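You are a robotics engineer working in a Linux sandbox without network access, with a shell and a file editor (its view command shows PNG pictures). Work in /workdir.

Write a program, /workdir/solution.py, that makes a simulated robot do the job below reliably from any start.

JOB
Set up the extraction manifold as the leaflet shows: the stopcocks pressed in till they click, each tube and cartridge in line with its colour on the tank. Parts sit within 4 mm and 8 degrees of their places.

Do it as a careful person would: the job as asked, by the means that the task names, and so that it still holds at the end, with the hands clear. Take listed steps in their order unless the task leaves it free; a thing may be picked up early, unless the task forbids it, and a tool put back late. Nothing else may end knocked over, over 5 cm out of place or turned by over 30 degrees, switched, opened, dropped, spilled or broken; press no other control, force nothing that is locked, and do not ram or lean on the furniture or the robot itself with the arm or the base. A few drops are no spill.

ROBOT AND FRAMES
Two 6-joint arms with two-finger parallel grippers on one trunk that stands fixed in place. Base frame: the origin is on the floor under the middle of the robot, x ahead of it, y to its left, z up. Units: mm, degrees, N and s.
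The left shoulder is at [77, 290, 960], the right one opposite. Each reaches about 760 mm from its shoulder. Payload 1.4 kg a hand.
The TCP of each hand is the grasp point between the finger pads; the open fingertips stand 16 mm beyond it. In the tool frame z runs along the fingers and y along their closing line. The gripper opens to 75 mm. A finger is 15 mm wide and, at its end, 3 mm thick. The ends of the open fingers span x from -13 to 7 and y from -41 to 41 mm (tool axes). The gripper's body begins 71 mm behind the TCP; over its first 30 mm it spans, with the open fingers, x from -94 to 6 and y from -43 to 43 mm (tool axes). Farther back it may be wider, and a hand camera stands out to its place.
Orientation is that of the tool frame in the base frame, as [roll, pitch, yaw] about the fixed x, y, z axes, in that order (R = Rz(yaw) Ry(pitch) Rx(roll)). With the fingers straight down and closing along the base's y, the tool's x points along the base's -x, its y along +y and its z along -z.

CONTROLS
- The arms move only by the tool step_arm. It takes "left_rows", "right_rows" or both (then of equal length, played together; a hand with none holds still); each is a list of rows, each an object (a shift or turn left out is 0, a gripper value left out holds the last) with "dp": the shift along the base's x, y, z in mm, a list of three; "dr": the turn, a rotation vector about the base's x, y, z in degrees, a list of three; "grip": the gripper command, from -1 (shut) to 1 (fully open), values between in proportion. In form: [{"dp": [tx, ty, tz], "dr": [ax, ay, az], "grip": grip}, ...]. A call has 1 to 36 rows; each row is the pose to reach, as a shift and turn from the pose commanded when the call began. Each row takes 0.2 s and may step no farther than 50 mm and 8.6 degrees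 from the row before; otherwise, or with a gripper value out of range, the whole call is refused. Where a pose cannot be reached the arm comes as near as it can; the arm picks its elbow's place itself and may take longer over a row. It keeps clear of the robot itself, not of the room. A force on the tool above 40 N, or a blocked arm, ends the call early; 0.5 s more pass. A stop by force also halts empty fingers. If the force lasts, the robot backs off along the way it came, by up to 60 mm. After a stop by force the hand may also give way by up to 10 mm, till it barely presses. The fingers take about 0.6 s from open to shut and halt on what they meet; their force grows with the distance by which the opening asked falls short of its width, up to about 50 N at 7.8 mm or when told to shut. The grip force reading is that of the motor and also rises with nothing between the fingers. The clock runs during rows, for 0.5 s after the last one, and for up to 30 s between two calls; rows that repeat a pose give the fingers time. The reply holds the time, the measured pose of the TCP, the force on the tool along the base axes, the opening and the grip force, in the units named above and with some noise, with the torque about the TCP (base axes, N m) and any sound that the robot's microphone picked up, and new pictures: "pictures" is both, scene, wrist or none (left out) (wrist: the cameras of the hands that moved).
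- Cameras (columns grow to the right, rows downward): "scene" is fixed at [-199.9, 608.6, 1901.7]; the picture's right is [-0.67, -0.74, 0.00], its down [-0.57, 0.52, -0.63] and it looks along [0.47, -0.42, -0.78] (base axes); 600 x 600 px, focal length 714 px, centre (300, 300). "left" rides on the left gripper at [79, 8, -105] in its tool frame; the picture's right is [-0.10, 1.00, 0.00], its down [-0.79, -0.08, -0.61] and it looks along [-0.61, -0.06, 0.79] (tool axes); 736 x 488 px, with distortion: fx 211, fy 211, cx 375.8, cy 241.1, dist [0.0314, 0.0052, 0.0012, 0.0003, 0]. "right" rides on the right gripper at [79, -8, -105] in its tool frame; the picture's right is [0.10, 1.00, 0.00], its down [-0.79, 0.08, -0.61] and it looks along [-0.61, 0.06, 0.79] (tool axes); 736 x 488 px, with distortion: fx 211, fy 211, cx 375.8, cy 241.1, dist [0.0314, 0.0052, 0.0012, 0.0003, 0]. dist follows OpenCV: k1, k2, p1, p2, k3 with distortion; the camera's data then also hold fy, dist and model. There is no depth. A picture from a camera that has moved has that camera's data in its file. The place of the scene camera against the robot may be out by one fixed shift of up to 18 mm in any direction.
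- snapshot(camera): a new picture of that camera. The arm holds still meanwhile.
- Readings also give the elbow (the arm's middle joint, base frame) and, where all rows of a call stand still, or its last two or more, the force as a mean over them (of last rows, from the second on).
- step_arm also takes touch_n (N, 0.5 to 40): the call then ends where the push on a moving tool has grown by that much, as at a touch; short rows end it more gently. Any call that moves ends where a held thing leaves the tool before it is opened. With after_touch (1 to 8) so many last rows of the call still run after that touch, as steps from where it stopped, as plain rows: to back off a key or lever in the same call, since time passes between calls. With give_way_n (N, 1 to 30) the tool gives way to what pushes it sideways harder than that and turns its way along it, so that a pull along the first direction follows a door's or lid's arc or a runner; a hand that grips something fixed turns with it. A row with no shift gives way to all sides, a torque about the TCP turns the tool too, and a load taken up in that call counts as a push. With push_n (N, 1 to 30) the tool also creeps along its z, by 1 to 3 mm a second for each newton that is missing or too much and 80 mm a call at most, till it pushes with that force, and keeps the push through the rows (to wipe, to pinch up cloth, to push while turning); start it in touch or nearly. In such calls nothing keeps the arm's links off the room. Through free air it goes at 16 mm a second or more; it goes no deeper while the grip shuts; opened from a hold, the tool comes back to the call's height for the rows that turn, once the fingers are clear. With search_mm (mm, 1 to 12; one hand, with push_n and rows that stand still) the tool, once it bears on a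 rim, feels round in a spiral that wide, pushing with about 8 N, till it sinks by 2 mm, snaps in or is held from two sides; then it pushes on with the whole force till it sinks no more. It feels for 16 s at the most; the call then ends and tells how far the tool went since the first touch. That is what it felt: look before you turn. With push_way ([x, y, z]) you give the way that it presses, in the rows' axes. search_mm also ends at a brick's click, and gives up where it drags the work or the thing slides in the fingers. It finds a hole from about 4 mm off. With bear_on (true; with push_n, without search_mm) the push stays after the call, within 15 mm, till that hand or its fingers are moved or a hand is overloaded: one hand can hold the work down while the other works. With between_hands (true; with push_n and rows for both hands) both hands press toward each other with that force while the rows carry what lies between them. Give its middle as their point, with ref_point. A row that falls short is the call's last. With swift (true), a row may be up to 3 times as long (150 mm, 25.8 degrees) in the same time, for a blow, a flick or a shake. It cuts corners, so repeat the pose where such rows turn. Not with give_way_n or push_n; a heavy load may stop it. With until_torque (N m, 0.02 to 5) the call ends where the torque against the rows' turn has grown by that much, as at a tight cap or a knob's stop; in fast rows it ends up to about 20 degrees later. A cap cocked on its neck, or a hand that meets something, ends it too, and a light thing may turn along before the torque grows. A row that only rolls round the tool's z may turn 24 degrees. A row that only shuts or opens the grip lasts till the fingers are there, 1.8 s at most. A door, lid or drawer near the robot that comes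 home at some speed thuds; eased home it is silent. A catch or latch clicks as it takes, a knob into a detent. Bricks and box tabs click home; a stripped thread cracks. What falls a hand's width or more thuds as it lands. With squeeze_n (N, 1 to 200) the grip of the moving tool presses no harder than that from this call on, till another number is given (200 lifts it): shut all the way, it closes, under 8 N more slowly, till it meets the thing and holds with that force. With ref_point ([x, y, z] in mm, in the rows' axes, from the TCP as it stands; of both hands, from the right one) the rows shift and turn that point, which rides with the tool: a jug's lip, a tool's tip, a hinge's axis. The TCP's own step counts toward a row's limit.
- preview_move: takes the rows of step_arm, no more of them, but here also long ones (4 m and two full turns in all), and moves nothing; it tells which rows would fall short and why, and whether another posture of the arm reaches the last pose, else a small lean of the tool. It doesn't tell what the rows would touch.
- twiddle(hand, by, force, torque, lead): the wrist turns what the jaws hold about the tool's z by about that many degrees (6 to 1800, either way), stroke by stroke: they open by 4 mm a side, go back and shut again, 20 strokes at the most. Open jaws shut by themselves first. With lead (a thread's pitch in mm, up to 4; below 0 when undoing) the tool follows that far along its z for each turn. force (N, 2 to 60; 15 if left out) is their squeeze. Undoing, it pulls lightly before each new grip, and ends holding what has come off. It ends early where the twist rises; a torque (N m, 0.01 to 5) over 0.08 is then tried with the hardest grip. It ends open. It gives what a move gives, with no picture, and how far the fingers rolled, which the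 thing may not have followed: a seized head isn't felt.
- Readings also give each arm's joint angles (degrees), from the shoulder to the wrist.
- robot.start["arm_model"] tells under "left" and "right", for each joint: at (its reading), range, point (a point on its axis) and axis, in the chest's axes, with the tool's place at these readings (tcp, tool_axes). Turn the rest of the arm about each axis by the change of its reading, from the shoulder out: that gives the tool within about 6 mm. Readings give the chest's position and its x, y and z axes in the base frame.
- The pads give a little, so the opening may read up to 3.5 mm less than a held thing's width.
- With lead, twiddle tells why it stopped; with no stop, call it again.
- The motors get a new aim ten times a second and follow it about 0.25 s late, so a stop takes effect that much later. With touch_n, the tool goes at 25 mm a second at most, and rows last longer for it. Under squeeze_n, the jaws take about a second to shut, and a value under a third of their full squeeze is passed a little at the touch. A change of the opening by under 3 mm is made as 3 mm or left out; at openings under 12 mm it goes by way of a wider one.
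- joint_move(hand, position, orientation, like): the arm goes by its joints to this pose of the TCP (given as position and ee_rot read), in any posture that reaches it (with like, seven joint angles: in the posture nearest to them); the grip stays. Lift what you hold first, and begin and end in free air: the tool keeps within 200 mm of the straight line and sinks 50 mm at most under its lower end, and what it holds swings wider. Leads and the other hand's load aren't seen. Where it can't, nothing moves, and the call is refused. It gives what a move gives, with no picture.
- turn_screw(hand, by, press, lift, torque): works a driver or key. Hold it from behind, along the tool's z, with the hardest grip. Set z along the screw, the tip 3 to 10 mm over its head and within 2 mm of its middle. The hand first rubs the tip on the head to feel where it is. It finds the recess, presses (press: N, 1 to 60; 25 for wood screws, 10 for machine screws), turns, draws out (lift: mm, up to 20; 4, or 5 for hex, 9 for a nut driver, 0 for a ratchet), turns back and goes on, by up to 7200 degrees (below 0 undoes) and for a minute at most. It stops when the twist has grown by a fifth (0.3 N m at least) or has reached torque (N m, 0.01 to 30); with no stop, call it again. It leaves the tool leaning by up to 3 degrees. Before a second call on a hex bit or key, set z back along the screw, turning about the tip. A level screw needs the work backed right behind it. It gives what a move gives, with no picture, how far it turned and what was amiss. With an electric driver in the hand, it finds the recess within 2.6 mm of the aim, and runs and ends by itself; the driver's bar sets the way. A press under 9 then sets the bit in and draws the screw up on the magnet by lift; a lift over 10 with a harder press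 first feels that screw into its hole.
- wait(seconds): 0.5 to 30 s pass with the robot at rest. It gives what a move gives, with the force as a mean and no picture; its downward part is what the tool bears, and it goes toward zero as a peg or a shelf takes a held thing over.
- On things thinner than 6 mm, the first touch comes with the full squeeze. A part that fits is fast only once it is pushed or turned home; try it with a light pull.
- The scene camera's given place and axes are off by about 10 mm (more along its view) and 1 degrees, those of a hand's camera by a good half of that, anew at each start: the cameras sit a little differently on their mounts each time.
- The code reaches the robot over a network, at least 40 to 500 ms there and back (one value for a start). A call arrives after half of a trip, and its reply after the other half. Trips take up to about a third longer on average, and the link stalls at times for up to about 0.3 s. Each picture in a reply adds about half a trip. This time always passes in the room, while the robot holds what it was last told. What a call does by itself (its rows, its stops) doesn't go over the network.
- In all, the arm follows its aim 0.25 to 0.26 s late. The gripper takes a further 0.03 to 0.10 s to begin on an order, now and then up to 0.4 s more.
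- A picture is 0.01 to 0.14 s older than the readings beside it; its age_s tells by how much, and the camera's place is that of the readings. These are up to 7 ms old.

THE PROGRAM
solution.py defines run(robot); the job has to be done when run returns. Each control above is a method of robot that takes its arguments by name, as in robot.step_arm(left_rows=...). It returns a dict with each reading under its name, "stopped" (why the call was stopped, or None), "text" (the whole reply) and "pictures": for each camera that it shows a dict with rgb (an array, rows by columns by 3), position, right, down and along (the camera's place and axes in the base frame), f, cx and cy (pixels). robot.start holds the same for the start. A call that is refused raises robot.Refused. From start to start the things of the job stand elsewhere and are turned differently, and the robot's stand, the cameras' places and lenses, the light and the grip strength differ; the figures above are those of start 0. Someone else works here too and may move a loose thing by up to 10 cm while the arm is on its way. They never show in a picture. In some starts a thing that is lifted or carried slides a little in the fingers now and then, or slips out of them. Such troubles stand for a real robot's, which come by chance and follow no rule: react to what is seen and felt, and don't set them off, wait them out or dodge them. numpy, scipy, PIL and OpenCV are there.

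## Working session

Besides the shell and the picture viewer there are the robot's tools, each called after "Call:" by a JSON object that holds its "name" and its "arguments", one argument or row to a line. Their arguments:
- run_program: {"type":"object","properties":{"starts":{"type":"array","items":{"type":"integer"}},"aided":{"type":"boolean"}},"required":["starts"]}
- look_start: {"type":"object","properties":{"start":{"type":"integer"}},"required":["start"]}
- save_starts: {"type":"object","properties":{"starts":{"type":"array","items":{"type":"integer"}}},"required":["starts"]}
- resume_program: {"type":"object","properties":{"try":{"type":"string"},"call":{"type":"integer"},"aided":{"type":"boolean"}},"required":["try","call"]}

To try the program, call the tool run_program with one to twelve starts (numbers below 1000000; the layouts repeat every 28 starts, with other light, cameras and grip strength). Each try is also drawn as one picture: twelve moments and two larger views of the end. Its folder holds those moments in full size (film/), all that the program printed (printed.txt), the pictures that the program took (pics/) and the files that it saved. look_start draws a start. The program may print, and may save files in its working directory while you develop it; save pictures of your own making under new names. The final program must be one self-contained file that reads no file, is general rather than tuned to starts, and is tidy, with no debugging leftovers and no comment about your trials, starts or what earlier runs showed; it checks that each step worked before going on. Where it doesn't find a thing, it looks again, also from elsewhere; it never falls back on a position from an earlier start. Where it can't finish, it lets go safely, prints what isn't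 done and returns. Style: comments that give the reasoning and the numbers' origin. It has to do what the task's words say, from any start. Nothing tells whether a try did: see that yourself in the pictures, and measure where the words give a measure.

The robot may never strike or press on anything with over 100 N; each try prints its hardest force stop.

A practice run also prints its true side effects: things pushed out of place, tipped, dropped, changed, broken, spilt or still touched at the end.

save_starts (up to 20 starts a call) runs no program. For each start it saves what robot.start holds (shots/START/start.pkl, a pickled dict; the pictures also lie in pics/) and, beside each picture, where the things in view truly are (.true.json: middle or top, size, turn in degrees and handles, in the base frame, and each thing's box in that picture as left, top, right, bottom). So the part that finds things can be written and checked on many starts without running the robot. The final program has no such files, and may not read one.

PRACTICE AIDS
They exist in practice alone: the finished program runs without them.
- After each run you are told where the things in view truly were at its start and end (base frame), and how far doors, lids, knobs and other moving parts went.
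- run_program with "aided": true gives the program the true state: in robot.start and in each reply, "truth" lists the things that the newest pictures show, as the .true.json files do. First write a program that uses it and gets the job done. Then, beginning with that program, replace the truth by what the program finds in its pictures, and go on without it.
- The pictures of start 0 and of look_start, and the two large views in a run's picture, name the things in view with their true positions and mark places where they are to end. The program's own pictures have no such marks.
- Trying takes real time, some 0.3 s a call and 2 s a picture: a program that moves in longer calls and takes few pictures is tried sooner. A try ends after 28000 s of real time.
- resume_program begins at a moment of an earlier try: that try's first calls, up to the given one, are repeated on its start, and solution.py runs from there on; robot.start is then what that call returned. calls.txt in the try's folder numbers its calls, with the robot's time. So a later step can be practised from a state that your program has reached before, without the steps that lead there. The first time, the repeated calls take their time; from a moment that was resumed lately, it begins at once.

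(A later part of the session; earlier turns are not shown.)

View /workdir/tmp/s0.png

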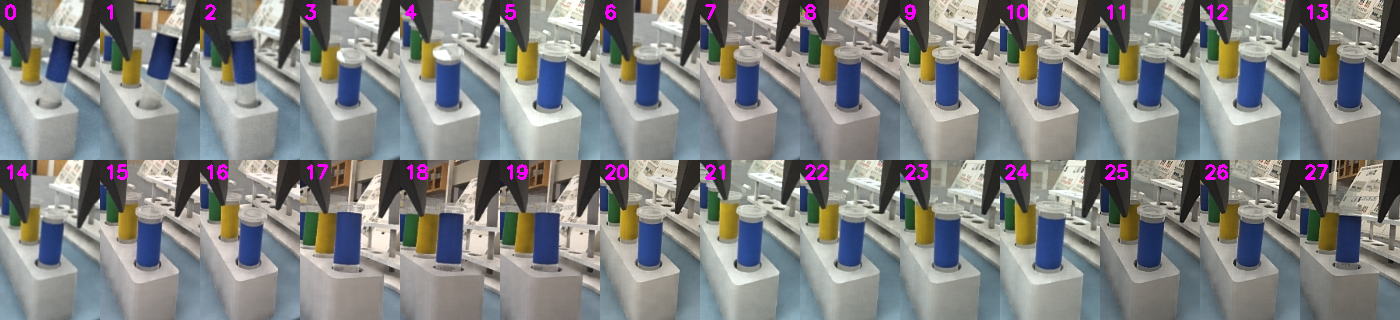

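```bash
cd /workdir; ls; wc -l src/*.py; cat mk.sh; cat src/a_head.py src/b_shape.py
```

```text
__pycache__
dev
mk.sh
pics
runs
shots
solution.py
src
start0
tmp
   78 src/a_head.py
  233 src/b_shape.py
  153 src/c_things.py
  525 src/d_world.py
  183 src/e_hand.py
  580 src/f_job.py
 1752 total
#!/bin/sh
cd /workdir; cat src/*.py > solution.py; for f in "$@"; do cat dev/$f.py >> solution.py; done; python -m py_compile solution.py && wc -l solution.py
import cv2
import numpy as np
from scipy.linalg import block_diag
from scipy.ndimage import grey_dilation
from scipy.spatial import ConvexHull
from scipy.spatial.transform import Rotation

X, Y, Z = np.eye(3)
norm = np.linalg.norm


class Setback(Exception):
    """A step has gone wrong. Looking again and trying anew may mend it."""


# ---------------------------------------------------------------- poses

def pose(position=(0, 0, 0), degrees=(0, 0, 0)):
    """The matrix of a position and a rotation vector, or a stack of them."""
    shape = np.shape(degrees)
    T = np.zeros(np.broadcast_shapes(np.shape(position), shape)[:-1] + (4, 4))
    T[..., :3, :3] = Rotation.from_rotvec(np.radians(degrees).reshape(-1, 3)).as_matrix().reshape(shape + (3,))
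    T[..., :3, 3], T[..., 3, 3] = position, 1
    return T


def frame(position, axes):
    """The pose whose axes are the given columns, squared up."""
    return pose(position, Rotation.from_matrix(axes).as_rotvec(degrees=True))


def turn_of(T):
    return Rotation.from_matrix(T[..., :3, :3]).as_rotvec(degrees=True)


def inverse(T):
    return np.linalg.inv(T)


def apply(T, points):
    return np.asarray(points, float) @ np.swapaxes(T[..., :3, :3], -1, -2) + (T[:3, 3] if T.ndim == 2 else T[:, None, :3, 3])


def difference(T, start):
    """The shift and the turn, both in the base's axes, that lead from start to T."""
    return np.concatenate([T[..., :3, 3] - start[..., :3, 3], turn_of(T @ inverse(start))], -1)


def moved(T, step):
    """T after a shift and a turn about its own origin, both in the base's axes; or after each of many."""
    step = np.asarray(step, float)
    return pose(T[..., :3, 3] + step[..., :3], step[..., 3:]) @ pose(-T[..., :3, 3]) @ T


def raised(T, height):
    return pose(np.multiply.outer(height, Z)) @ T


def heading_of(v):
    return np.degrees(np.arctan2(v[..., 1], v[..., 0]))


def unit(v):
    return v / (norm(v, axis=-1, keepdims=True) + 1e-12)


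def twists(position, axes):
    """What a mm along each axis and a degree about each do: columns of (speed at the origin, spin)."""
    (x, y, z), columns = position, np.zeros((6, 6))
    columns[:3, :3], columns[3:, 3:] = axes[:3, :3], np.radians(axes[:3, :3])
    columns[:3, 3:] = [[0, -z, y], [z, 0, -x], [-y, x, 0]] @ columns[3:, 3:]
    return columns


def grid(*axes):
    return np.stack(np.meshgrid(*axes, indexing="ij"), -1).reshape(-1, len(axes))


# ---------------------------------------------------------------- shapes

# How the inside of an edge compares with what lies beyond it in a picture.
LIGHT, DARK, VIVID, ANY = range(4)
# What a spot on a thing looks like. COLOURED is any of the first three.
BLUE, GREEN, YELLOW, RED, COLOURED, WHITE, BLACK = range(7)
COLOUR_NAMES = ["blue", "green", "yellow"]


class Shape:
    """A thing as edges to measure, marks to find it by, and convex solids that hide and obstruct."""

    def __init__(self, spacing=4.1):
        self.spacing = spacing
        self.edges = np.zeros((0, 16))   # place, tangent, outward, seen face, hidden face, tone
        self.flanks = np.zeros((0, 5))   # point of an upright cylinder's axis, radius, tone
        self.marks = []                  # place, look, and 1 if the place has that look or -1 if it lacks it
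        self.solids = []                 # hull, planes, whether opaque

    def mark(self, xs, ys, z, look, sign=1):
        self.marks += [(np.array([x, y, z], float), look, sign) for x in xs for y in ys]

    def edge(self, place, tangent, outward, seen, hidden, tone):
        columns = [np.broadcast_to(v, place.shape) for v in (place, tangent, outward, seen, hidden)]
        self.edges = np.vstack([self.edges, np.column_stack(columns + [np.full(len(place), tone)])])

    def solid(self, corners, opaque=True):
        hull = ConvexHull(np.array(corners, float))
        self.solids.append((hull, np.unique(hull.equations.round(6), axis=0), opaque))

    def line(self, a, b, outward, seen, hidden, tone, trim=1.5):
        a, b = np.array(a, float), np.array(b, float)
        length = norm(b - a)
        if length > 2 * trim:
            along = np.linspace(trim, length - trim, int(length / self.spacing) + 2)
            self.edge(a + np.outer(along, unit(b - a)), unit(b - a), outward, seen, hidden, tone)

    def spokes(self, radius, axes=(X, Y)):
        angles = np.linspace(0, 2 * np.pi, max(12, int(7 * radius / self.spacing)), endpoint=False)
        return np.outer(np.cos(angles), axes[0]) + np.outer(np.sin(angles), axes[1])

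    def box(self, x, y, z, tone=None, trim=6.0, opaque=True, foot=True):
        """Of a box only the outline counts: the edges between a seen and a hidden face, short of round corners.

        Without foot, the lower edges are left out: what stands on a surface meets it in its own shadow."""
        spans = np.array([x, y, z], float)
        self.solid(grid(*spans), opaque)
        for k in range(3 if tone is not None else 0):
            i, j = (k + 1) % 3, (k + 2) % 3
            for high_i, high_j in np.ndindex(2, 2):
                ends = np.zeros((2, 3))
                ends[:, k], ends[:, i], ends[:, j] = spans[k], spans[i, high_i], spans[j, high_j]
                one, other = np.eye(3)[i] * (2 * high_i - 1), np.eye(3)[j] * (2 * high_j - 1)
                if trim < 2 or k < 2 and (foot or ends[0, 2] == z[1]):
                    self.line(*ends, one + other, one, other, tone, trim)
                    self.line(*ends, one + other, other, one, tone, trim)

    def cylinder(self, z, radius, tone=None, rims="", x=0, y=0, opaque=True):
        """An upright cylinder. Rims: t, b the outline of its top and bottom; n the top's near arc."""
        axis, out = np.array([x, y, 0.0]), self.spokes(radius)
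        self.solid([axis + h * Z + radius * spoke for spoke in self.spokes(0) for h in z], opaque)
        if tone is None:
            return
        low, high = (axis + h * Z + radius * out for h in z)
        along = np.cross(Z, out)
        if "t" in rims:
            self.edge(high, along, out + Z, Z, out, tone)
        if "n" in rims:
            self.edge(high, along, Z, out, -out, tone)
        if "b" in rims:
            self.edge(low, along, -Z, out, -out, tone)
        heights = np.linspace(z[0] + 1.5, z[1] - 1.5, int((z[1] - z[0]) / self.spacing * 1.5) + 1)
        self.flanks = np.vstack([self.flanks, [(x, y, h, radius, tone) for h in heights]])

    def disc(self, centre, radius, tone, axes=(X, Y)):
        out, face = self.spokes(radius, axes), np.cross(*axes)
        self.edge(np.array(centre) + radius * out, np.cross(face, out), out, face, -face, tone)

    def outline(self, eye):
        """The edge points that face the eye, as rows of place, tangent, outward direction and tone."""
        sight = unit(eye - self.edges[:, :3])
        seen, hidden = self.edges[:, 9:12], self.edges[:, 12:15]
        # A flat figure that is seen at under 12 degrees is too thin to tell its two sides apart.
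        facing = ((seen * sight).sum(1) > -0.2 * (seen * hidden).sum(1)) & ((hidden * sight).sum(1) < 0)
        rows = [self.edges[facing][:, np.r_[:9, 15]]]
        axis, radius, tone = np.split(self.flanks, [3, 4], axis=1)
        level = (eye - axis) * (1, 1, 0)
        near = np.minimum(radius / (norm(level, axis=1, keepdims=True) + 1e-9), 0.99)
        for sign in (1, -1):
            side = near * unit(level) + sign * np.sqrt(1 - near ** 2) * np.cross(Z, unit(level))
            rows.append(np.hstack([axis + radius * side, np.broadcast_to(Z, side.shape), side, tone]))
        return np.vstack(rows)

    def hides(self, eye, points, margins):
        """Which points lie behind a solid, seen from the eye, with the solids grown by each point's margin."""
        hidden = np.zeros(len(points), bool)
        rays = (points - eye).T
        for _, planes, opaque in self.solids:
            if opaque:
                rate = planes[:, :3] @ rays + 1e-9
                cross = (margins - (planes[:, :3] @ eye + planes[:, 3])[:, None]) / rate
                hidden |= np.where(rate < 0, cross, 0).max(0) < np.where(rate > 0, cross, 1).min(0).clip(max=1)
        return hidden

    def corners(self):
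        return np.vstack([hull.points for hull, _, _ in self.solids])

    def skin(self, spacing):
        """Points all over the solids, about that far apart."""
        points = []
        for hull, _, _ in self.solids:
            for corners in hull.points[hull.simplices]:
                n = int(norm(corners - np.roll(corners, 1, 0), axis=1).max() / spacing) + 1
                points += [np.array([i, j, n - i - j]) / n @ corners for i in range(n + 1) for j in range(n + 1 - i)]
        points = np.array(points)
        return points[np.unique((points / spacing * (1.3, 4, 1.3)).round(), axis=0, return_index=True)[1]]

    def patches(self, count, random):
        """That many equal patches of its outside: their places, their normals, and which solid each is on."""
        hulls = [hull for hull, _, _ in self.solids]
        corners = np.vstack([hull.points[hull.simplices] for hull in hulls])
        normals = np.vstack([hull.equations[:, :3] for hull in hulls])
        owners = np.repeat(np.arange(len(hulls)), [len(hull.simplices) for hull in hulls])
        areas = norm(np.cross(corners[:, 1] - corners[:, 0], corners[:, 2] - corners[:, 0]), axis=1).cumsum()
        faces = np.searchsorted(areas, (np.arange(count) + 0.5) / count * areas[-1])
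        places = np.einsum("nk,nki->ni", random.dirichlet(np.ones(3), count), corners[faces])
        outside = self.distance(places + 0.05 * normals[faces], 1) > 0
        return places[outside], normals[faces][outside], owners[faces][outside]

    def distance(self, points, enough):
        """How far each point is outside the solids, or at least `enough`."""
        nearest = np.full(len(points), float(enough))
        for hull, planes, _ in self.solids:
            near = ((points > hull.min_bound - enough) & (points < hull.max_bound + enough)).all(1)
            to_faces = (points[near] @ planes[:, :3].T + planes[:, 3]).max(1)
            nearest[near] = np.minimum(nearest[near], to_faces)
        return nearest


def clearance(poses, points, obstacles, enough):
    """For each pose of a body, how near these points of it come to the table or an obstacle; `enough` at the most."""
    places = apply(poses, points).reshape(-1, 3)
    nearest = np.minimum(places[:, 2] - TABLE, enough)
    for shape, T in obstacles:
        corners = apply(T, shape.corners())
        near = ((places > corners.min(0) - enough) & (places < corners.max(0) + enough)).all(1)
        nearest[near] = np.minimum(nearest[near], shape.distance(apply(inverse(T), places[near]), enough))
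    return nearest.reshape(len(poses), len(points)).min(1)


# ---------------------------------------------------------------- pictures

class Picture:
    GREY = np.array([125, 130, 131], np.float32)    # the table's colour in a picture in which white has no cast

    def __init__(self, data):
        self.rgb = np.array(data["rgb"], np.float32)
        self.size = np.array(self.rgb.shape[1::-1])
        self.focus = np.array([data["f"], data.get("fy", data["f"])])
        self.middle = np.array([data["cx"], data["cy"]])
        self.distortion = data.get("dist", np.zeros(5))
        self.looks = None

    def pixels(self, points):
        """Pixels of points in the camera's frame, by OpenCV's lens model."""
        depth = np.maximum(points[..., 2], 1.0)
        x, y = points[..., 0] / depth, points[..., 1] / depth
        k1, k2, p1, p2, k3 = self.distortion
        r = x * x + y * y
        gain = 1 + r * (k1 + r * (k2 + r * k3))
        bent = np.stack([x * gain + 2 * p1 * x * y + p2 * (r + 2 * x * x),
                         y * gain + 2 * p2 * x * y + p1 * (r + 2 * y * y)], -1)
        return np.clip(bent * self.focus + self.middle, -1e4, 1e4)

    def shows(self, pixels, margin=6):
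        return ((pixels > margin) & (pixels < self.size - 1 - margin)).all(-1)

    def sample(self, pixels):
        """Colours at an array of rows by columns of pixels."""
        return cv2.remap(self.rgb, pixels.astype(np.float32), None, cv2.INTER_CUBIC, borderMode=cv2.BORDER_REPLICATE)

    def classify(self, grey):
        """Evens out exposure and cast by the table's grey, and notes how much each pixel has each look, from 0 to 1."""
        self.rgb *= self.GREY / grey
        red, green, blue = np.moveaxis(self.rgb / self.GREY, 2, 0)
        high, low = np.maximum(np.maximum(red, green), blue), np.minimum(np.minimum(red, green), blue)
        leads = [blue - np.maximum(red, green), green - np.maximum(red, blue),
                 np.minimum(red, green) - blue - 1.2 * np.abs(red - green) + 0.3 * np.maximum(red - green, 0),
                 red - 1.3 * np.maximum(green, blue)]
        hues = [np.clip((lead / (high + 0.15) - 0.1) / 0.12, 0, 1) for lead in leads]
        # White parts are about twice as bright as the table, the black ones half as bright.
        self.looks = np.array(hues + [np.maximum.reduce(hues[:3]), np.clip((low - 1.25) / 0.3, 0, 1),
                                      np.clip((0.8 - high) / 0.2, 0, 1)], np.float32)

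    def trace(self, pixels, normals, tones, reach):
        """Walks along each normal in half pixels. Returns the steps and, at each, the picture's slope, the contrast
        of an edge of the wanted tone (0 for none), and whether the inside is the lighter side."""
        steps = np.arange(-reach - 3, reach + 3.1, 0.5)
        line = pixels[:, None] + steps[:, None] * normals[:, None]
        beside = normals[:, None, ::-1] * (1, -1)
        profile = sum(self.sample(line + k * beside) for k in (-1, 0, 1)) / 3
        slope = norm(profile[:, 4:-2] - profile[:, 2:-4], axis=2)
        inside, outside = profile[:, :-6], profile[:, 6:]
        lighter = inside.mean(2) - outside.mean(2)
        # Saturation, damped in the dark. Burnt-out white would take on a tint from the evening out.
        richer = np.subtract(*(250 * np.ptp(side.clip(max=220), axis=2) / (side.max(2) + 80) for side in (inside, outside)))
        contrast = np.choose(tones[:, None], [lighter, -lighter, np.where(richer > 17, richer, 0), np.abs(lighter)])
        peak = np.zeros(slope.shape, bool)
        peak[:, 1:-1] = (slope[:, 1:-1] > slope[:, :-2]) & (slope[:, 1:-1] >= slope[:, 2:])
        # A step of 10 grey levels stands clear of the grain; one of 60 is as good as any.
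        return steps[3:-3], slope, peak * (contrast > 10) * np.minimum(contrast, 60), np.sign(lighter)

    def find_edges(self, pixels, normals, tones, spread):
        """For each expected edge point: how far along its normal the picture has it (NaN for nowhere), and
        whether it is lighter inside. Spread is how far off the expectation may be, in pixels."""
        steps, slope, contrast, lighter = self.trace(pixels, normals, tones, min(2.5 * spread.max(), 40))
        score = contrast * np.exp(-0.5 * (steps / spread[:, None]) ** 2)
        rows, best = np.arange(len(pixels)), np.clip(score.argmax(1), 1, len(steps) - 2)
        before, at, after = (slope[rows, best + k] for k in (-1, 0, 1))
        offset = steps[best] + 0.25 * (before - after) / np.minimum(before - 2 * at + after, -1e-6)
        found = (score[rows, best] > 0) & (np.abs(steps[best]) < 2.5 * spread)
        return np.where(found, offset, np.nan), lighter[rows, best]

    def support(self, pixels, normals, tones, shifts):
        """For each row of shifts along the normals, how well the edge points would then lie on the picture's edges.

        An edge counts for more where it is the only one far and wide, as the borders of a coloured band are."""
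        steps, _, contrast, _ = self.trace(pixels, normals, tones, 40)
        near = grey_dilation(np.minimum(contrast / 40, 1), structure=-(np.arange(-5, 6)[None] / 5) ** 2)
        evidence = np.log1p(near / (0.1 + near.mean(1, keepdims=True)))
        columns = np.clip(2 * (shifts - steps[0]) + 0.5, 0, len(steps) - 1).astype(int)
        return evidence[np.arange(len(pixels)), columns].sum(1)
```

```bash
cd /workdir; cat src/f_job.py
```

```text
# ---------------------------------------------------------------- the job

class Seat:
    """A place for a part, on a base or (with none) on the table."""

    def __init__(self, base, local, entry, port=None, falls=(0,)):
        self.base, self.local = base, local
        self.port = port        # which of the tank's labels tells the colour that belongs here
        self.entry = entry      # how far above it the part first meets what takes it
        self.falls = falls      # how far above it the part may be let go

    def pose(self):
        return self.base.pose() @ self.local if self.base else self.local


class Part(Thing):
    """A thing to be put in. It is gripped on an upright round piece of it."""

    def __init__(self, world, name, shape, girth, height, depth, edge=None, play=0.2, mass=0.0, twist=0.02, squeeze=200):
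        super().__init__(world, name, shape, play)
        self.girth = girth      # the diameter of the gripped piece
        self.height = height    # where the tool's axis crosses the part's
        self.depth = depth      # how far beyond the TCP that is
        self.edge = edge        # where along it the fingertips begin when it is taken as it has fallen
        self.mass, self.squeeze = mass, squeeze
        self.twist = twist      # by how many degrees the fingers may turn it as they close or open
        self.keyed = twist > 1  # whether that turn shows, and so matters
        self.home = self.seat = None    # where it was taken from, and where it is to end
        self.goal = None        # where it is to go next: its seat, unless no one grasp takes it there
        self.fall = 0           # how far above that it is to be let go
        self.clicked = False

    def fallen(self):
        return self.small and not self.parent

    def sits_in(self, seat):
        """Whether it is in that seat, or only so far off that it can be set right where it is."""
        return bool(seat.base) and self.parent is seat.base and norm(difference(self.pose(), seat.pose())[3:]) < 20

    def grasp(self, heading, tilt):
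        """The tool in the part's frame, or a stack of such grasps."""
        grasps = hand_pose(self.height * Z, heading, tilt) @ pose(-self.depth * Z)
        if not self.fallen():
            return grasps
        # Where it lies, the fingertips reach 5.5 mm past its axis, which all but takes them to the table. They keep
        # off a stopcock's handle and a cartridge's rim.
        across = grasps[:, :3, 2] * (1, 1, 0)
        past = np.einsum("nki,ni->nk", apply(grasps, FINGERTIP), unit(across)).max(1)
        grasps = grasps @ pose(np.outer((5.5 - past) / norm(across, axis=1), Z))
        return raised(grasps, self.edge - apply(grasps, FINGERTIP)[..., 2].min(1))

    def span(self, grasps):
        """How far apart fingers that are 15 mm wide first meet it. Closing askew on it, they swivel it square."""
        sine = np.abs(grasps[..., 2, 1]).max(initial=0)
        return (self.girth + 15 * sine) / np.sqrt(1 - sine ** 2)

    def slips(self):
        """Its steps in the fingers, in its own axes: a mm down, a mm forward, a degree of swing, a degree of twist."""
        tool = inverse(self.pose()) @ self.parent.pose()
        across, down = tool[:3, 1], -self.pose()[2, :3]
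        return np.array([np.r_[down, 0, 0, 0], np.r_[np.cross(down, across), 0, 0, 0],
                         np.r_[np.cross(apply(tool, self.depth * Z), np.radians(across)), across], np.r_[0, 0, 0, Z]])

    def slacken(self, swing, forward=0.2, down=1):
        """Allows for a slip in the fingers by that many degrees and mm."""
        slips = self.slips() * np.array([[down], [forward], [swing], [0.2 * self.keyed]])
        self.belief.cov[self.slot, self.slot] += slips.T @ slips
        self.loosen([0.15, 0.15, 0.1, 0.15, 0.15, 0])

    def pass_to(self, hand, T):
        """Notes that it has been gripped at T. The pads centre it between them and set it square to their closing line."""
        gripped = inverse(hand.pose()) @ T @ pose(self.height * Z)
        axis = gripped[:3, 2]
        gripped = moved(gripped, np.r_[-gripped[1, 3] * Y, np.degrees(np.cross(axis, axis * (1, 0, 1)))])
        self.put(hand, gripped @ pose(-self.height * Z), [0.3, 0.3, 0.3, 0.4, 0.4, self.twist])
        self.slacken(1.5, 0.8)

    def lose(self):
        """It may also have dropped into its seat, or back to where it was taken from, turned any way."""
        carried = self.carrier()
        super().lose()
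        if self.small:
            self.whereabouts = []
            if not carried:
                self.suspect(self.local)
        sigmas = [0.5, 0.5, 2, 1, 1, 90 if self.keyed else 0.02] if self.small else [12, 12, 8, 4, 3, 8]
        for seat in (self.home, self.seat):
            if seat and seat.base and norm((seat.pose() - self.local)[:2, 3]) < 100:
                self.whereabouts.insert(0, (seat.base, seat.local, sigmas))

    def suspect(self, T):
        """Notes a pose in which a small part may lie or lean. A picture has yet to bear it out."""
        self.whereabouts.insert(0, (None, T, [2, 2, 2, 5, 5, self.twist]))


# Where a hand looks from, as x, y and z from a spot on the table, heading and tilt; y and heading count outward.
VIEWS = [(-115, 0, 230, 0, 20), (-90, 90, 190, 15, 15), (-90, -170, 200, -30, 30), (-40, -40, 190, 15, 35),
         (-130, -50, 280, 0, 15), (-110, -150, 280, 0, 30), (-110, 120, 260, 0, 30), (10, 30, 260, 0, 25)]
# The camera looks 37 degrees ahead of the fingers, so to see behind and between things they point straight down.
STEEP_VIEWS = [(0, 0, 180, 0, 0), (-10, 130, 170, 0, 0), (-10, -130, 170, -20, 0), (90, 0, 200, 0, -5), (-60, 0, 150, 0, 20)]


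class Job:
    def __init__(self, robot):
        world = self.world = World()
        self.left, self.right = self.hands = [Hand(robot, world, name) for name in ("left", "right")]
        self.left.other, self.right.other = self.right, self.left
        self.tank = Thing(world, "tank", tank_shape(), 0.4)
        self.tube_board = Thing(world, "tube board", tube_board_shape(), 0.1)
        self.cartridge_board = Thing(world, "cartridge board", cartridge_board_shape(), 0.1)
        self.boards = [self.tube_board, self.cartridge_board]
        self.rack = Part(world, "rack", rack_shape(), 13.8, 100, 3, play=0.8, mass=0.15, twist=2)
        self.lid = Part(world, "lid", lid_shape(), 23.8, 55, 0, play=1.0, mass=0.25, twist=2)
        self.tubes = [Part(world, "tube", tube_shape(), 16, 93, 11, 83) for _ in SLOTS]
        self.stopcocks = [Part(world, "stopcock", stopcock_shape(), 12.4, 26, 7, 25.3, twist=12) for _ in SLOTS]
        # A cartridge is held by its thin rim, which the full squeeze would sink into the pads till it sticks there.
        self.cartridges = [Part(world, "cartridge", cartridge_shape(), 19.6, 63, 5, 43, squeeze=20) for _ in SLOTS]
        for parts, board, y, z, entry in ((self.tubes, self.tube_board, 0, 0, 40),
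                                          (self.cartridges, self.cartridge_board, 0, 0, 36),
                                          (self.stopcocks, self.cartridge_board, COCK_ROW, COCK_FOOT, COCK_TIP)):
            for part, x in zip(parts, SLOTS):
                part.home, part.found = Seat(board, pose((x, y, MAT + z)), entry), True
                part.put(board, part.home.local, [0.3, 0.3, 0.2, 0.3, 0.3, min(part.twist, 2)])
        # The things lie across the bench, the tank in the middle; the search reaches 160 mm and 40 degrees each way.
        for thing, y, z in ((self.tank, 0, 0), (self.tube_board, 300, 0), (self.lid, 300, MAT),
                            (self.cartridge_board, -300, 0), (self.rack, -300, MAT)):
            thing.whereabouts = [(None, pose((510, y, TABLE + z), -90 * Z), [80, 80, 0.2, 0.05, 0.05, 20])]

    # ------------------------------------------------------------ finding

    def find(self, hand, things, spot, least=2):
        """Looks over the table round a spot from one place after another. What does not show twice is lost."""
        sightings = dict.fromkeys(things, 0)
        hunts = [Hunt(self.world, thing, spot) for thing in things if thing.small and not thing.found]
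        for count, (x, y, z, heading, tilt) in enumerate(STEEP_VIEWS + VIEWS if hunts else VIEWS):
            if count >= least and min(sightings.values()) >= 2:
                break
            view = hand_pose((spot[0] + x, spot[1] + hand.side * y, TABLE + z), hand.side * heading, tilt)[None]
            if hand.slack(view)[0] < hand.SLACK or clearance(view, hand.skin(OPEN), self.world.obstacles(hand), 25)[0] < 25:
                continue
            hand.travel(view[0], OPEN)
            if not hand.calibrated and not hand.calibrate():
                continue
            shares = hand.look(*(thing for thing in things if not (thing.small and thing.found)))
            for thing in things:
                sightings[thing] += shares.get(thing, 0) > 0.6
            for hunt in (hunt for hunt in hunts if not hunt.part.found):
                hunt.add(hand.last, hand.camera()[0])
                if len(hunt.views) >= 3 and (T := hunt.best()) is not None:
                    hunt.part.suspect(T)
        for thing in things:
            if sightings[thing] < 2 and thing.found:
                thing.lose()

    def survey(self):
        """Each hand looks over its side of the table and the middle. Four views apiece teach the arm's errors."""
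        for hand, things in ((self.right, (self.cartridge_board, self.rack, self.tank)),
                             (self.left, (self.tube_board, self.lid, self.tank))):
            self.find(hand, things, (510, 300 * hand.side), 4)
            self.park(hand)

    def find_lost(self):
        """The nearer hand looks first, then the other one, as far as they are empty."""
        for thing in self.world.things:
            spot = thing.pose()[:2, 3]
            for hand in sorted(self.hands, key=lambda hand: -hand.side * spot[1]):
                if not thing.found and not hand.held:
                    self.park(hand.other)
                    self.find(hand, [thing], spot)
            if not thing.found:
                raise Setback(f"the {thing.name} is not found")

    def look(self, hands, *expected):
        """These hands look. The expected things must show, and no loose thing in view may have left its place."""
        best = {}
        for hand in hands:
            for thing, share in hand.look().items():
                best[thing] = max(share, best.get(thing, 0))
        if hands[0].held:
            self.world.follow(hands[0].held, hands)
        loose = [thing for thing in (self.tank, self.rack, self.lid) if thing.parent is None and thing in best]
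        # A thing that bears others is borne out by them too.
        gone = [thing for thing in loose if max(best.get(member, 0) for member in self.world.family(thing)) < 0.25]
        # Of a small part only the coloured piece tells, and that may be hidden.
        gone += [thing for thing in expected if (best.get(thing, 1) < 0.25 if thing.small else best.get(thing, 0) < 0.35)]
        if gone:
            gone[0].lose()
            raise Setback(f"the {gone[0].name} is not where it should be")

    def park(self, hand):
        hand.travel(hand_pose((370, 430 * hand.side, 1000), 0, 30))

    # ------------------------------------------------------------ planning

    def effort(self, hand, part, T, grasps, lift, lean=0, falls=(0,)):
        """For each grasp of the part at T, how awkward it is, and by how much it is best held higher.

        It has to be steered up to `lift` above T, where it may have to lean by that many degrees to be in reach."""
        poses, obstacles = T @ grasps, self.world.obstacles(part, *self.hands)
        # The fingers come from above, so they have to close level, give or take 11 degrees.
        reached = (np.abs(poses[:, 2, 1]) < 0.2) & (poses[:, 2, 2] < 0.1)
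        low, high, over_rim = slacks = np.full((3, len(poses)), -np.inf)
        for slack, height in zip(slacks, (0, lift, max(lift, TABLE + TANK_RIM + 15 - T[2, 3]))):
            slack[reached] = hand.slack(raised(poses[reached], height)) - hand.SLACK
        reached = (low > 4) & (high > -4.5 * lean) & (over_rim > -60)
        # The steering is steadier the more the elbow is bent, up to some 45 degrees or 30 mm more slack.
        strain = ((30 - high).clip(0, 30) / 10) ** 2 + (over_rim.clip(max=0) / 12) ** 2
        costs = np.full((len(falls), len(poses)), np.inf)
        for cost, fall in zip(costs, falls):
            room = clearance(raised(poses[reached], fall), hand.skin(part.span(grasps) + 6), obstacles, 7)
            cost[reached] = np.where(room > 0, 0.3 * (7 - room) ** 2 + max(0.4 * fall, 3 * (fall - 12)), np.inf)
        # Near its shoulder, pointing away from it and downward, the arm presses best.
        outward = poses[:, :3, 3] - hand.points[0]
        askew = (heading_of(poses[:, :3, 1]) - heading_of(outward) + 90) % 360 - 180
        posture = (norm(outward, axis=1) / 250) ** 2 + (askew / 30) ** 2 + 5 * (1 + poses[:, 2, 2]) + (poses[:, 2, 1] / 0.05) ** 2
        return costs.min(0) + strain + posture, np.array(falls)[costs.argmin(0)]

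    def ways(self, parts, goal, tilts, swivel):
        """For each hand and part the easiest way to a goal, in reach at both ends and clear of all around: its cost,
        the part, the hand, the goal, the grasp, by how much the part arrives turned, and its fall."""
        headings = np.arange(-90, 270, 10.0)
        grasps = parts[0].grasp(*grid(tilts, headings).T[::-1])
        spins = (headings - headings[:, None] + 180) % 360 - 180
        for hand in self.hands:
            at_goal, falls = (v.reshape(len(tilts), 1, -1) for v in self.effort(
                hand, parts[0], goal.pose(), grasps, goal.entry + 10, 6, goal.falls))
            for part in parts:
                T, picks = part.pose(), grasps
                if swivel:
                    gripped = pose((part.edge + 5) * Z)
                    picks = gripped @ pose(degrees=swivel * T[2, :3]) @ inverse(gripped) @ grasps
                # Beside a fallen part the fingers may stop 3.5 mm short, on a board's edge say, and still grip it.
                at_pick = self.effort(hand, part, T, picks, 15 if part.sits_in(goal) else 45, 0, [3.5 * part.fallen()])[0]
                total = at_pick.reshape(len(tilts), -1, 1) + at_goal
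                if part.fallen() and goal.base:
                    # From a level hand the camera looks up and sees the part against the room's clutter.
                    total += ((tilts[:, None, None] - 50).clip(0) / 7) ** 2
                elif part in self.stopcocks and not part.fallen():
                    # Its handle has to be between the fingers or under them.
                    total[:, (np.abs(headings - 90) > 50) & (np.abs(headings - 90) < 150)] = np.inf
                    # The steeper the hand, the harder it can press: 25 N at 45 degrees, 35 N at 30. A second press needs that.
< truncated lines 242-298 >
...p.zeros((0, 4, 4))
        out, front = raised(home.pose(), 45), pose(-100 * self.tank.pose()[:3, 1]) @ seat.pose()
        if part not in self.stopcocks:
            behind = (out - front)[:3, 3] @ self.tank.pose()[:3, 1]
            out = pose(-np.clip(behind - 40, 50, 120) * home.base.pose()[:3, 1]) @ out
        return np.array([out, raised(front, out[2, 3] - front[2, 3])])

    def watch(self, hand, part, grasp, seat):
        """Brings the idle hand's camera to where it sees the part's way in, best at right angles to the other camera."""
        stations = [part.pose()] + [raised(T, height) for T in self.detour(part, seat)[1:] for height in (0, 100)]
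        stations += [raised(seat.pose(), height) for height in (0, seat.entry + 20)]
        busy = [(shape, T @ grasp) for T in stations for shape in (hand.other.fingers.shape, hand.other.gripper.shape)]
        standing = self.world.obstacles(part, *self.hands)
        place = apply(seat.pose(), (seat.entry + 5) * Z)
        # The place is to lie beside and below the fingers, which fill the middle of the picture.
        distances, sideways, headings, tilts = grid((160, 200, 250, 310), (-0.9, 0, 0.9), range(-60, 16, 15), (20, 35, 50)).T
        spots = distances[:, None] * unit(np.outer(sideways, X) - 0.35 * Y + Z)
        poses = hand_pose((0, 0, 0), hand.side * headings, tilts)
        poses[:, :3, 3] = place - np.einsum("nij,nj->ni", poses[:, :3, :3], apply(hand.lens, spots))
        cameras = poses @ hand.lens
        eyes = cameras[:, :3, 3]
        other_sight = unit((place - (seat.pose() @ grasp @ hand.other.lens)[:3, 3])[:2])
        costs = distances / 60 + 3 * (unit((place - eyes)[:, :2]) @ other_sight) ** 2
        for shape, T in standing + busy[-2:]:
            costs += 3 * shape.hides(apply(inverse(T), place), apply(inverse(T), eyes), np.zeros(len(eyes)))
        if seat.base is self.tank:
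            # The glass does not show, so the labels have to: inside the picture, and from the front.
            labels = apply(inverse(cameras) @ self.tank.pose(), grid(PORTS, [LABEL_Y], [LABEL_Z]))
            facing = (unit(labels) * (inverse(cameras) @ self.tank.pose())[:, None, :3, 1]).sum(2)
            costs -= 8 * ((np.abs(labels[..., :2]) < labels[..., 2:] * (1.5, 0.95)).all(2) * facing.clip(0, 0.7)).mean(1)
        # The hand keeps short of the leaflet behind the tank, above the tank's rim, and to its own side.
        x, y, z = poses[:, :3, 3].T
        free = (x < place[0] + 30) & (z > TABLE + TANK_RIM + 20) & (hand.side * (y - place[1]) > 50)
        free &= hand.slack(poses) > hand.SLACK
        obstacles = standing + busy + [(part.shape, T) for T in stations]
        costs[~free] = np.inf
        costs[free] += 30 - clearance(poses[free], hand.skin(hand.width), obstacles, 30)
        if free.any():
            hand.travel(poses[costs.argmin()])
        else:
            self.park(hand)

    # ------------------------------------------------------------ handling a part

    def pick(self, hand, part, grasp):
        hand.travel(raised(part.pose() @ grasp, 38), hand.opening(part, part.span(grasp), part.pose() @ grasp))
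        self.look([hand], part)
        if part.seat.port is not None and part.colour() != self.tank.colour(part.seat.port):
            part.seat = None
            raise Setback(f"seen from near, the {part.name} is {COLOUR_NAMES[part.colour()]}, unlike its label")
        hand.settle(raised(part.pose() @ grasp, 30), 1.5)
        # Beside a fallen part there is little room, so there the hand feels its way.
        hand.go(raised(part.pose() @ grasp, 1), 6, **({"touch_n": 12} if part.fallen() else {}))
        self.look([hand], part)
        hand.settle(part.pose() @ grasp, 0.8)
        hand.grip(0, squeeze_n=part.squeeze)
        # The pads give by about 1 mm, and a cartridge's barrel is 4 mm thinner than its rim.
        if not 0.6 * part.girth < hand.width < part.girth + 2:
            hand.let_go(part)
            part.lose()
            raise Setback(f"the fingers have missed the {part.name}")
        base, T = part.parent, part.pose()
        if base is not part.seat.base or part.small and not part.home.base:
            part.home = Seat(base, inverse(base.pose()) @ T, part.home.entry) if base else Seat(None, T, 10)
        part.jolt()
        part.pass_to(hand, T)
        hand.held = part
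        self.look([hand])

    def carry(self, hand, seat):
        part = hand.held
        hand.load = part.mass
        hand.go(raised(hand.pose(), 45), 6)
        self.look([hand])
        grasp = inverse(part.pose()) @ hand.pose()
        detour = self.detour(part, seat) @ grasp
        if len(detour) and (hand.slack(between(*detour, 50)) > hand.SLACK).all():
            for goal in detour:
                hand.travel(goal, descend=False)
        hand.travel(raised(seat.pose(), seat.entry + 15) @ grasp)

    def lower(self, hand, T, entry, end, aside=(0, 0)):
        """Lowers the held part to that height over T, steering it as it goes, unless it comes to bear first.

        Till it has entered, it is aimed aside by so many mm."""
        part, lag, height = hand.held, 0, np.inf
        # A joint that sticks makes up for it at the next step; a lag that lasts is a push, of some 3 N at 6 mm.
        while lag < (6 if height < entry + 3 else 10):
            step = difference(T, part.pose())
            height = -step[2]
            if height < end + 0.7:
                break
            if height > entry - 6:
                step[:2] += aside
            # Short steps where it enters and where it lands: each one also takes out some of the miss sideways.
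            stride = min(2.5 if height > entry - 5 else np.clip(height - end - 4, 2.5, 12), height - end + 0.3)
            hand.nudge(part.pose(), np.r_[0.7 * step[:2], -stride, 0.4 * step[3:]])
            lag = max(0, 0.85 * lag + part.pose()[2, 3] - T[2, 3] - height + stride)
        if lag > 3:
            hand.send([np.r_[(lag - 2) * Z, 0, 0, 0]] * 3)
            part.slacken(3)

    def gauge(self, hand, seat):
        """Where the held part is against a seat that it may just have touched."""
        if seat.base:
            seat.base.jolt()
        self.look([hand, hand.other])
        return difference(hand.held.pose(), seat.pose())

    def insert(self, hand, seat, fall, height):
        """Lines the held part up at that height over a seat and lowers it. Returns whether it has gone in.

        Where it lands on the rim, it goes up and aims anew."""
        part = hand.held
        for attempt in range(6):
            for _ in range(5):
                self.look([hand, hand.other])
                step = difference(raised(seat.pose(), height), part.pose())
                if norm(step[:2]) < 1.5 and abs(step[2]) < 3 and norm(step[3:]) < 1.5:
                    break
                hand.nudge(part.pose(), step)
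            # Later attempts feel round in a spiral, in case the pictures mislead the same way each time. It widens to
            # 2 mm for a tip and to 6 mm for the rack or the lid, half as much again as what takes them forgives.
            aside = apply(pose(degrees=137 * attempt * Z), max(attempt - 1, 0) * (0.5 if part.small else 1.5) * X)
            self.lower(hand, seat.pose(), seat.entry, fall + 3, aside[:2])
            miss = self.gauge(hand, seat)
            # A tip has but 0.35 mm of play. The funnel round its hole guides it in once the push outdoes the joints' friction.
            if 5.5 <= miss[2] < seat.entry + 2 < 12 and norm(miss[:2]) < 3.2:
                hand.press(10)
                part.slacken(3)
                miss = self.gauge(hand, seat)
            # A tip that is as low as that, and over the hole, is in it. Beside the hole it would be 4 mm off or more.
            if miss[2] < fall + 5.5 and norm(miss[:2]) < 3.2 and norm(miss[3:]) < 6:
                self.lower(hand, seat.pose(), seat.entry, fall + 0.8)
                return True
            height = seat.entry + 8
            hand.go(raised(hand.pose(), height - miss[2]), 5)
        return False

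    def release(self, hand, seat):
        part = hand.held
        hand.held, hand.load = None, 0
        part.put(seat.base, seat.local, [2 * part.play, 2 * part.play, 1, 0.5, 0.5, 1 if part.clicked else part.twist])
        part.jolt()
        hand.let_go(part)

    def set_down(self, hand, seat):
        """Lowers the held part as it is to a seat's level, or till it bears, and lets go."""
        T = hand.held.pose()
        self.lower(hand, raised(T, seat.pose()[2, 3] - T[2, 3]), 0, 0.8)
        self.release(hand, seat)

    def put_back(self, hand):
        """Takes the held part back to where it was. Should that fail, it is set down on whatever is under it."""
        part, home = hand.held, hand.held.home
        try:
            self.park(hand.other)
            self.carry(hand, home)
            if part.small:
                self.watch(hand.other, part, inverse(part.pose()) @ hand.pose(), home)
            self.insert(hand, home, 0, home.entry + 8)
        finally:
            if hand.held:
                self.set_down(hand, home)

    # ------------------------------------------------------------ the steps

    def candidates(self, parts, seat):
        """The part that is meant for a seat, or else the free ones that are most like the port's label."""
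        free = [part for part in parts if not part.seat]
        if free and seat.port is not None:
            colour = self.tank.colour(seat.port)
            likest = max(free, key=lambda part: unit(part.votes[0])[colour])
            free = [part for part in free if part.colour() == colour] or [likest]
        return [part for part in parts if part.seat is seat] or free

    def misfit(self, part):
        """How a part misses its seat, if it does. The limits leave a fifth of the job's own for the pictures' errors."""
        if not part.found or not part.seat or part.parent is not part.seat.base:
            return "is not in its place"
        miss = difference(part.pose(), part.seat.pose())
        if norm(miss[:3]) > 3.2 or norm(miss[3:]) > 6.4:
            return f"sits {norm(miss[:3]):.1f} mm and {norm(miss[3:]):.1f} degrees off"

    def flaw(self, part):
        return self.misfit(part) or ("has not clicked" if part in self.stopcocks and not part.clicked else None)

    def set_in(self, parts, seat):
        """One try at a step, from whatever state the last one has left."""
        self.find_lost()
        parts = self.candidates(parts, seat)
        part, hand = parts[0], parts[0].carrier()
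        # What has clicked in can be neither shifted nor turned.
        if not self.flaw(part) or part.clicked and not hand:
            return
        if hand:
            grasp = inverse(part.pose()) @ hand.pose()
        else:
            part, hand, grasp = self.plan(parts, seat)
        goal, inside = part.goal, part.sits_in(part.goal)
        # The idle hand comes to watch as soon as the busy one is out of its way, and not while their arms might cross.
        crossing = not inside and (hand.side * part.pose()[1, 3] < -100 or part.small and part.parent not in self.boards)
        if inside:
            self.watch(hand.other, part, grasp, goal)
        elif crossing:
            self.park(hand.other)
        if not hand.held:
            self.pick(hand, part, grasp)
        if not goal.base:
            self.carry(hand, goal)
            self.set_down(hand, goal)
            part.lose()
            raise Setback(f"the {part.name} had to be laid elsewhere first")
        if crossing:
            self.carry(hand, goal)
            self.watch(hand.other, part, grasp, goal)
        elif not inside:
            self.watch(hand.other, part, grasp, goal)
            self.carry(hand, goal)
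        # What only sits askew need not come out of its hole to be set right.
        if not part.clicked and not self.insert(hand, goal, part.fall, part.fall + 4 if inside else goal.entry + 8):
            self.put_back(hand)
            raise Setback(f"the {part.name} does not go in")
        if part in self.stopcocks and goal is seat and not part.clicked:
            hand.press(36)
        self.release(hand, goal)
        self.look([hand, hand.other], part)
        if self.flaw(part):
            raise Setback(f"the {part.name} {self.flaw(part)}")

    def inspect(self):
        """Looks once more at all that stands on the tank."""
        self.park(self.right)
        self.find(self.left, [self.lid] + self.stopcocks + self.cartridges, self.tank.pose()[:2, 3] - 40 * X[:2])

    def persist(self, action, *arguments):
        for tries_left in reversed(range(10)):
            try:
                return action(*arguments)
            except Setback as setback:
                print("Setback:", setback)
                if not tries_left:
                    raise

    def assemble(self):
        """The leaflet's steps. Each row is filled from its far end, so that the hand does not reach over what stands."""
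        self.persist(self.survey)
        # Next to the tank's end walls the fingers have no room at full depth; there a tube slides the last bit.
        lower = [([self.rack], Seat(self.tank, pose(TANK_FLOOR * Z), TANK_RIM - TANK_FLOOR, None, (0, 3)))]
        lower += [(self.tubes, Seat(self.rack, pose((x, 0, RACK_FLOOR)), RACK_TOP - RACK_FLOOR, port, (0, 6, 12, 20, 30)))
                  for port, x in enumerate(PORTS)][::-1]
        upper = [([self.lid], Seat(self.tank, pose(LID_SEAT * Z), LID_UNDERSIDE))]
        upper += [(self.stopcocks, Seat(self.lid, pose((x, 0, PORT_TOP - COCK_TIP)), COCK_TIP)) for x in PORTS]
        # Work on a base may shift it, so the rack is checked again under its tubes, and all on top at the end.
        for step in lower + lower + upper:
            self.persist(self.set_in, *step)
        for port, stopcock in enumerate(sorted(self.stopcocks, key=lambda part: part.seat.local[0, 3])):
            upper.append((self.cartridges, Seat(stopcock, pose((COCK_TOP - CARTRIDGE_TIP) * Z), CARTRIDGE_TIP, port)))
            self.persist(self.set_in, *upper[-1])
        self.persist(self.inspect)
        for step in upper:
            self.persist(self.set_in, *step)

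    def finish(self, hand):
        if hand.held:
            self.put_back(hand)
        self.park(hand)

    def report(self):
        for parts in ([self.rack], self.tubes, [self.lid], self.stopcocks, self.cartridges):
            flaws = [flaw for flaw in map(self.flaw, parts) if flaw]
            for flaw in dict.fromkeys(flaws):
                print(f"Not done: {parts[0].name} {flaw} ({flaws.count(flaw)} of {len(parts)})")


def run(robot):
    job = Job(robot)
    for action in (job.assemble, lambda: job.persist(job.finish, job.right), lambda: job.persist(job.finish, job.left)):
        try:
            action()
        except (Setback, robot.Refused) as trouble:
            print("Given up:", trouble)
    job.report()
```

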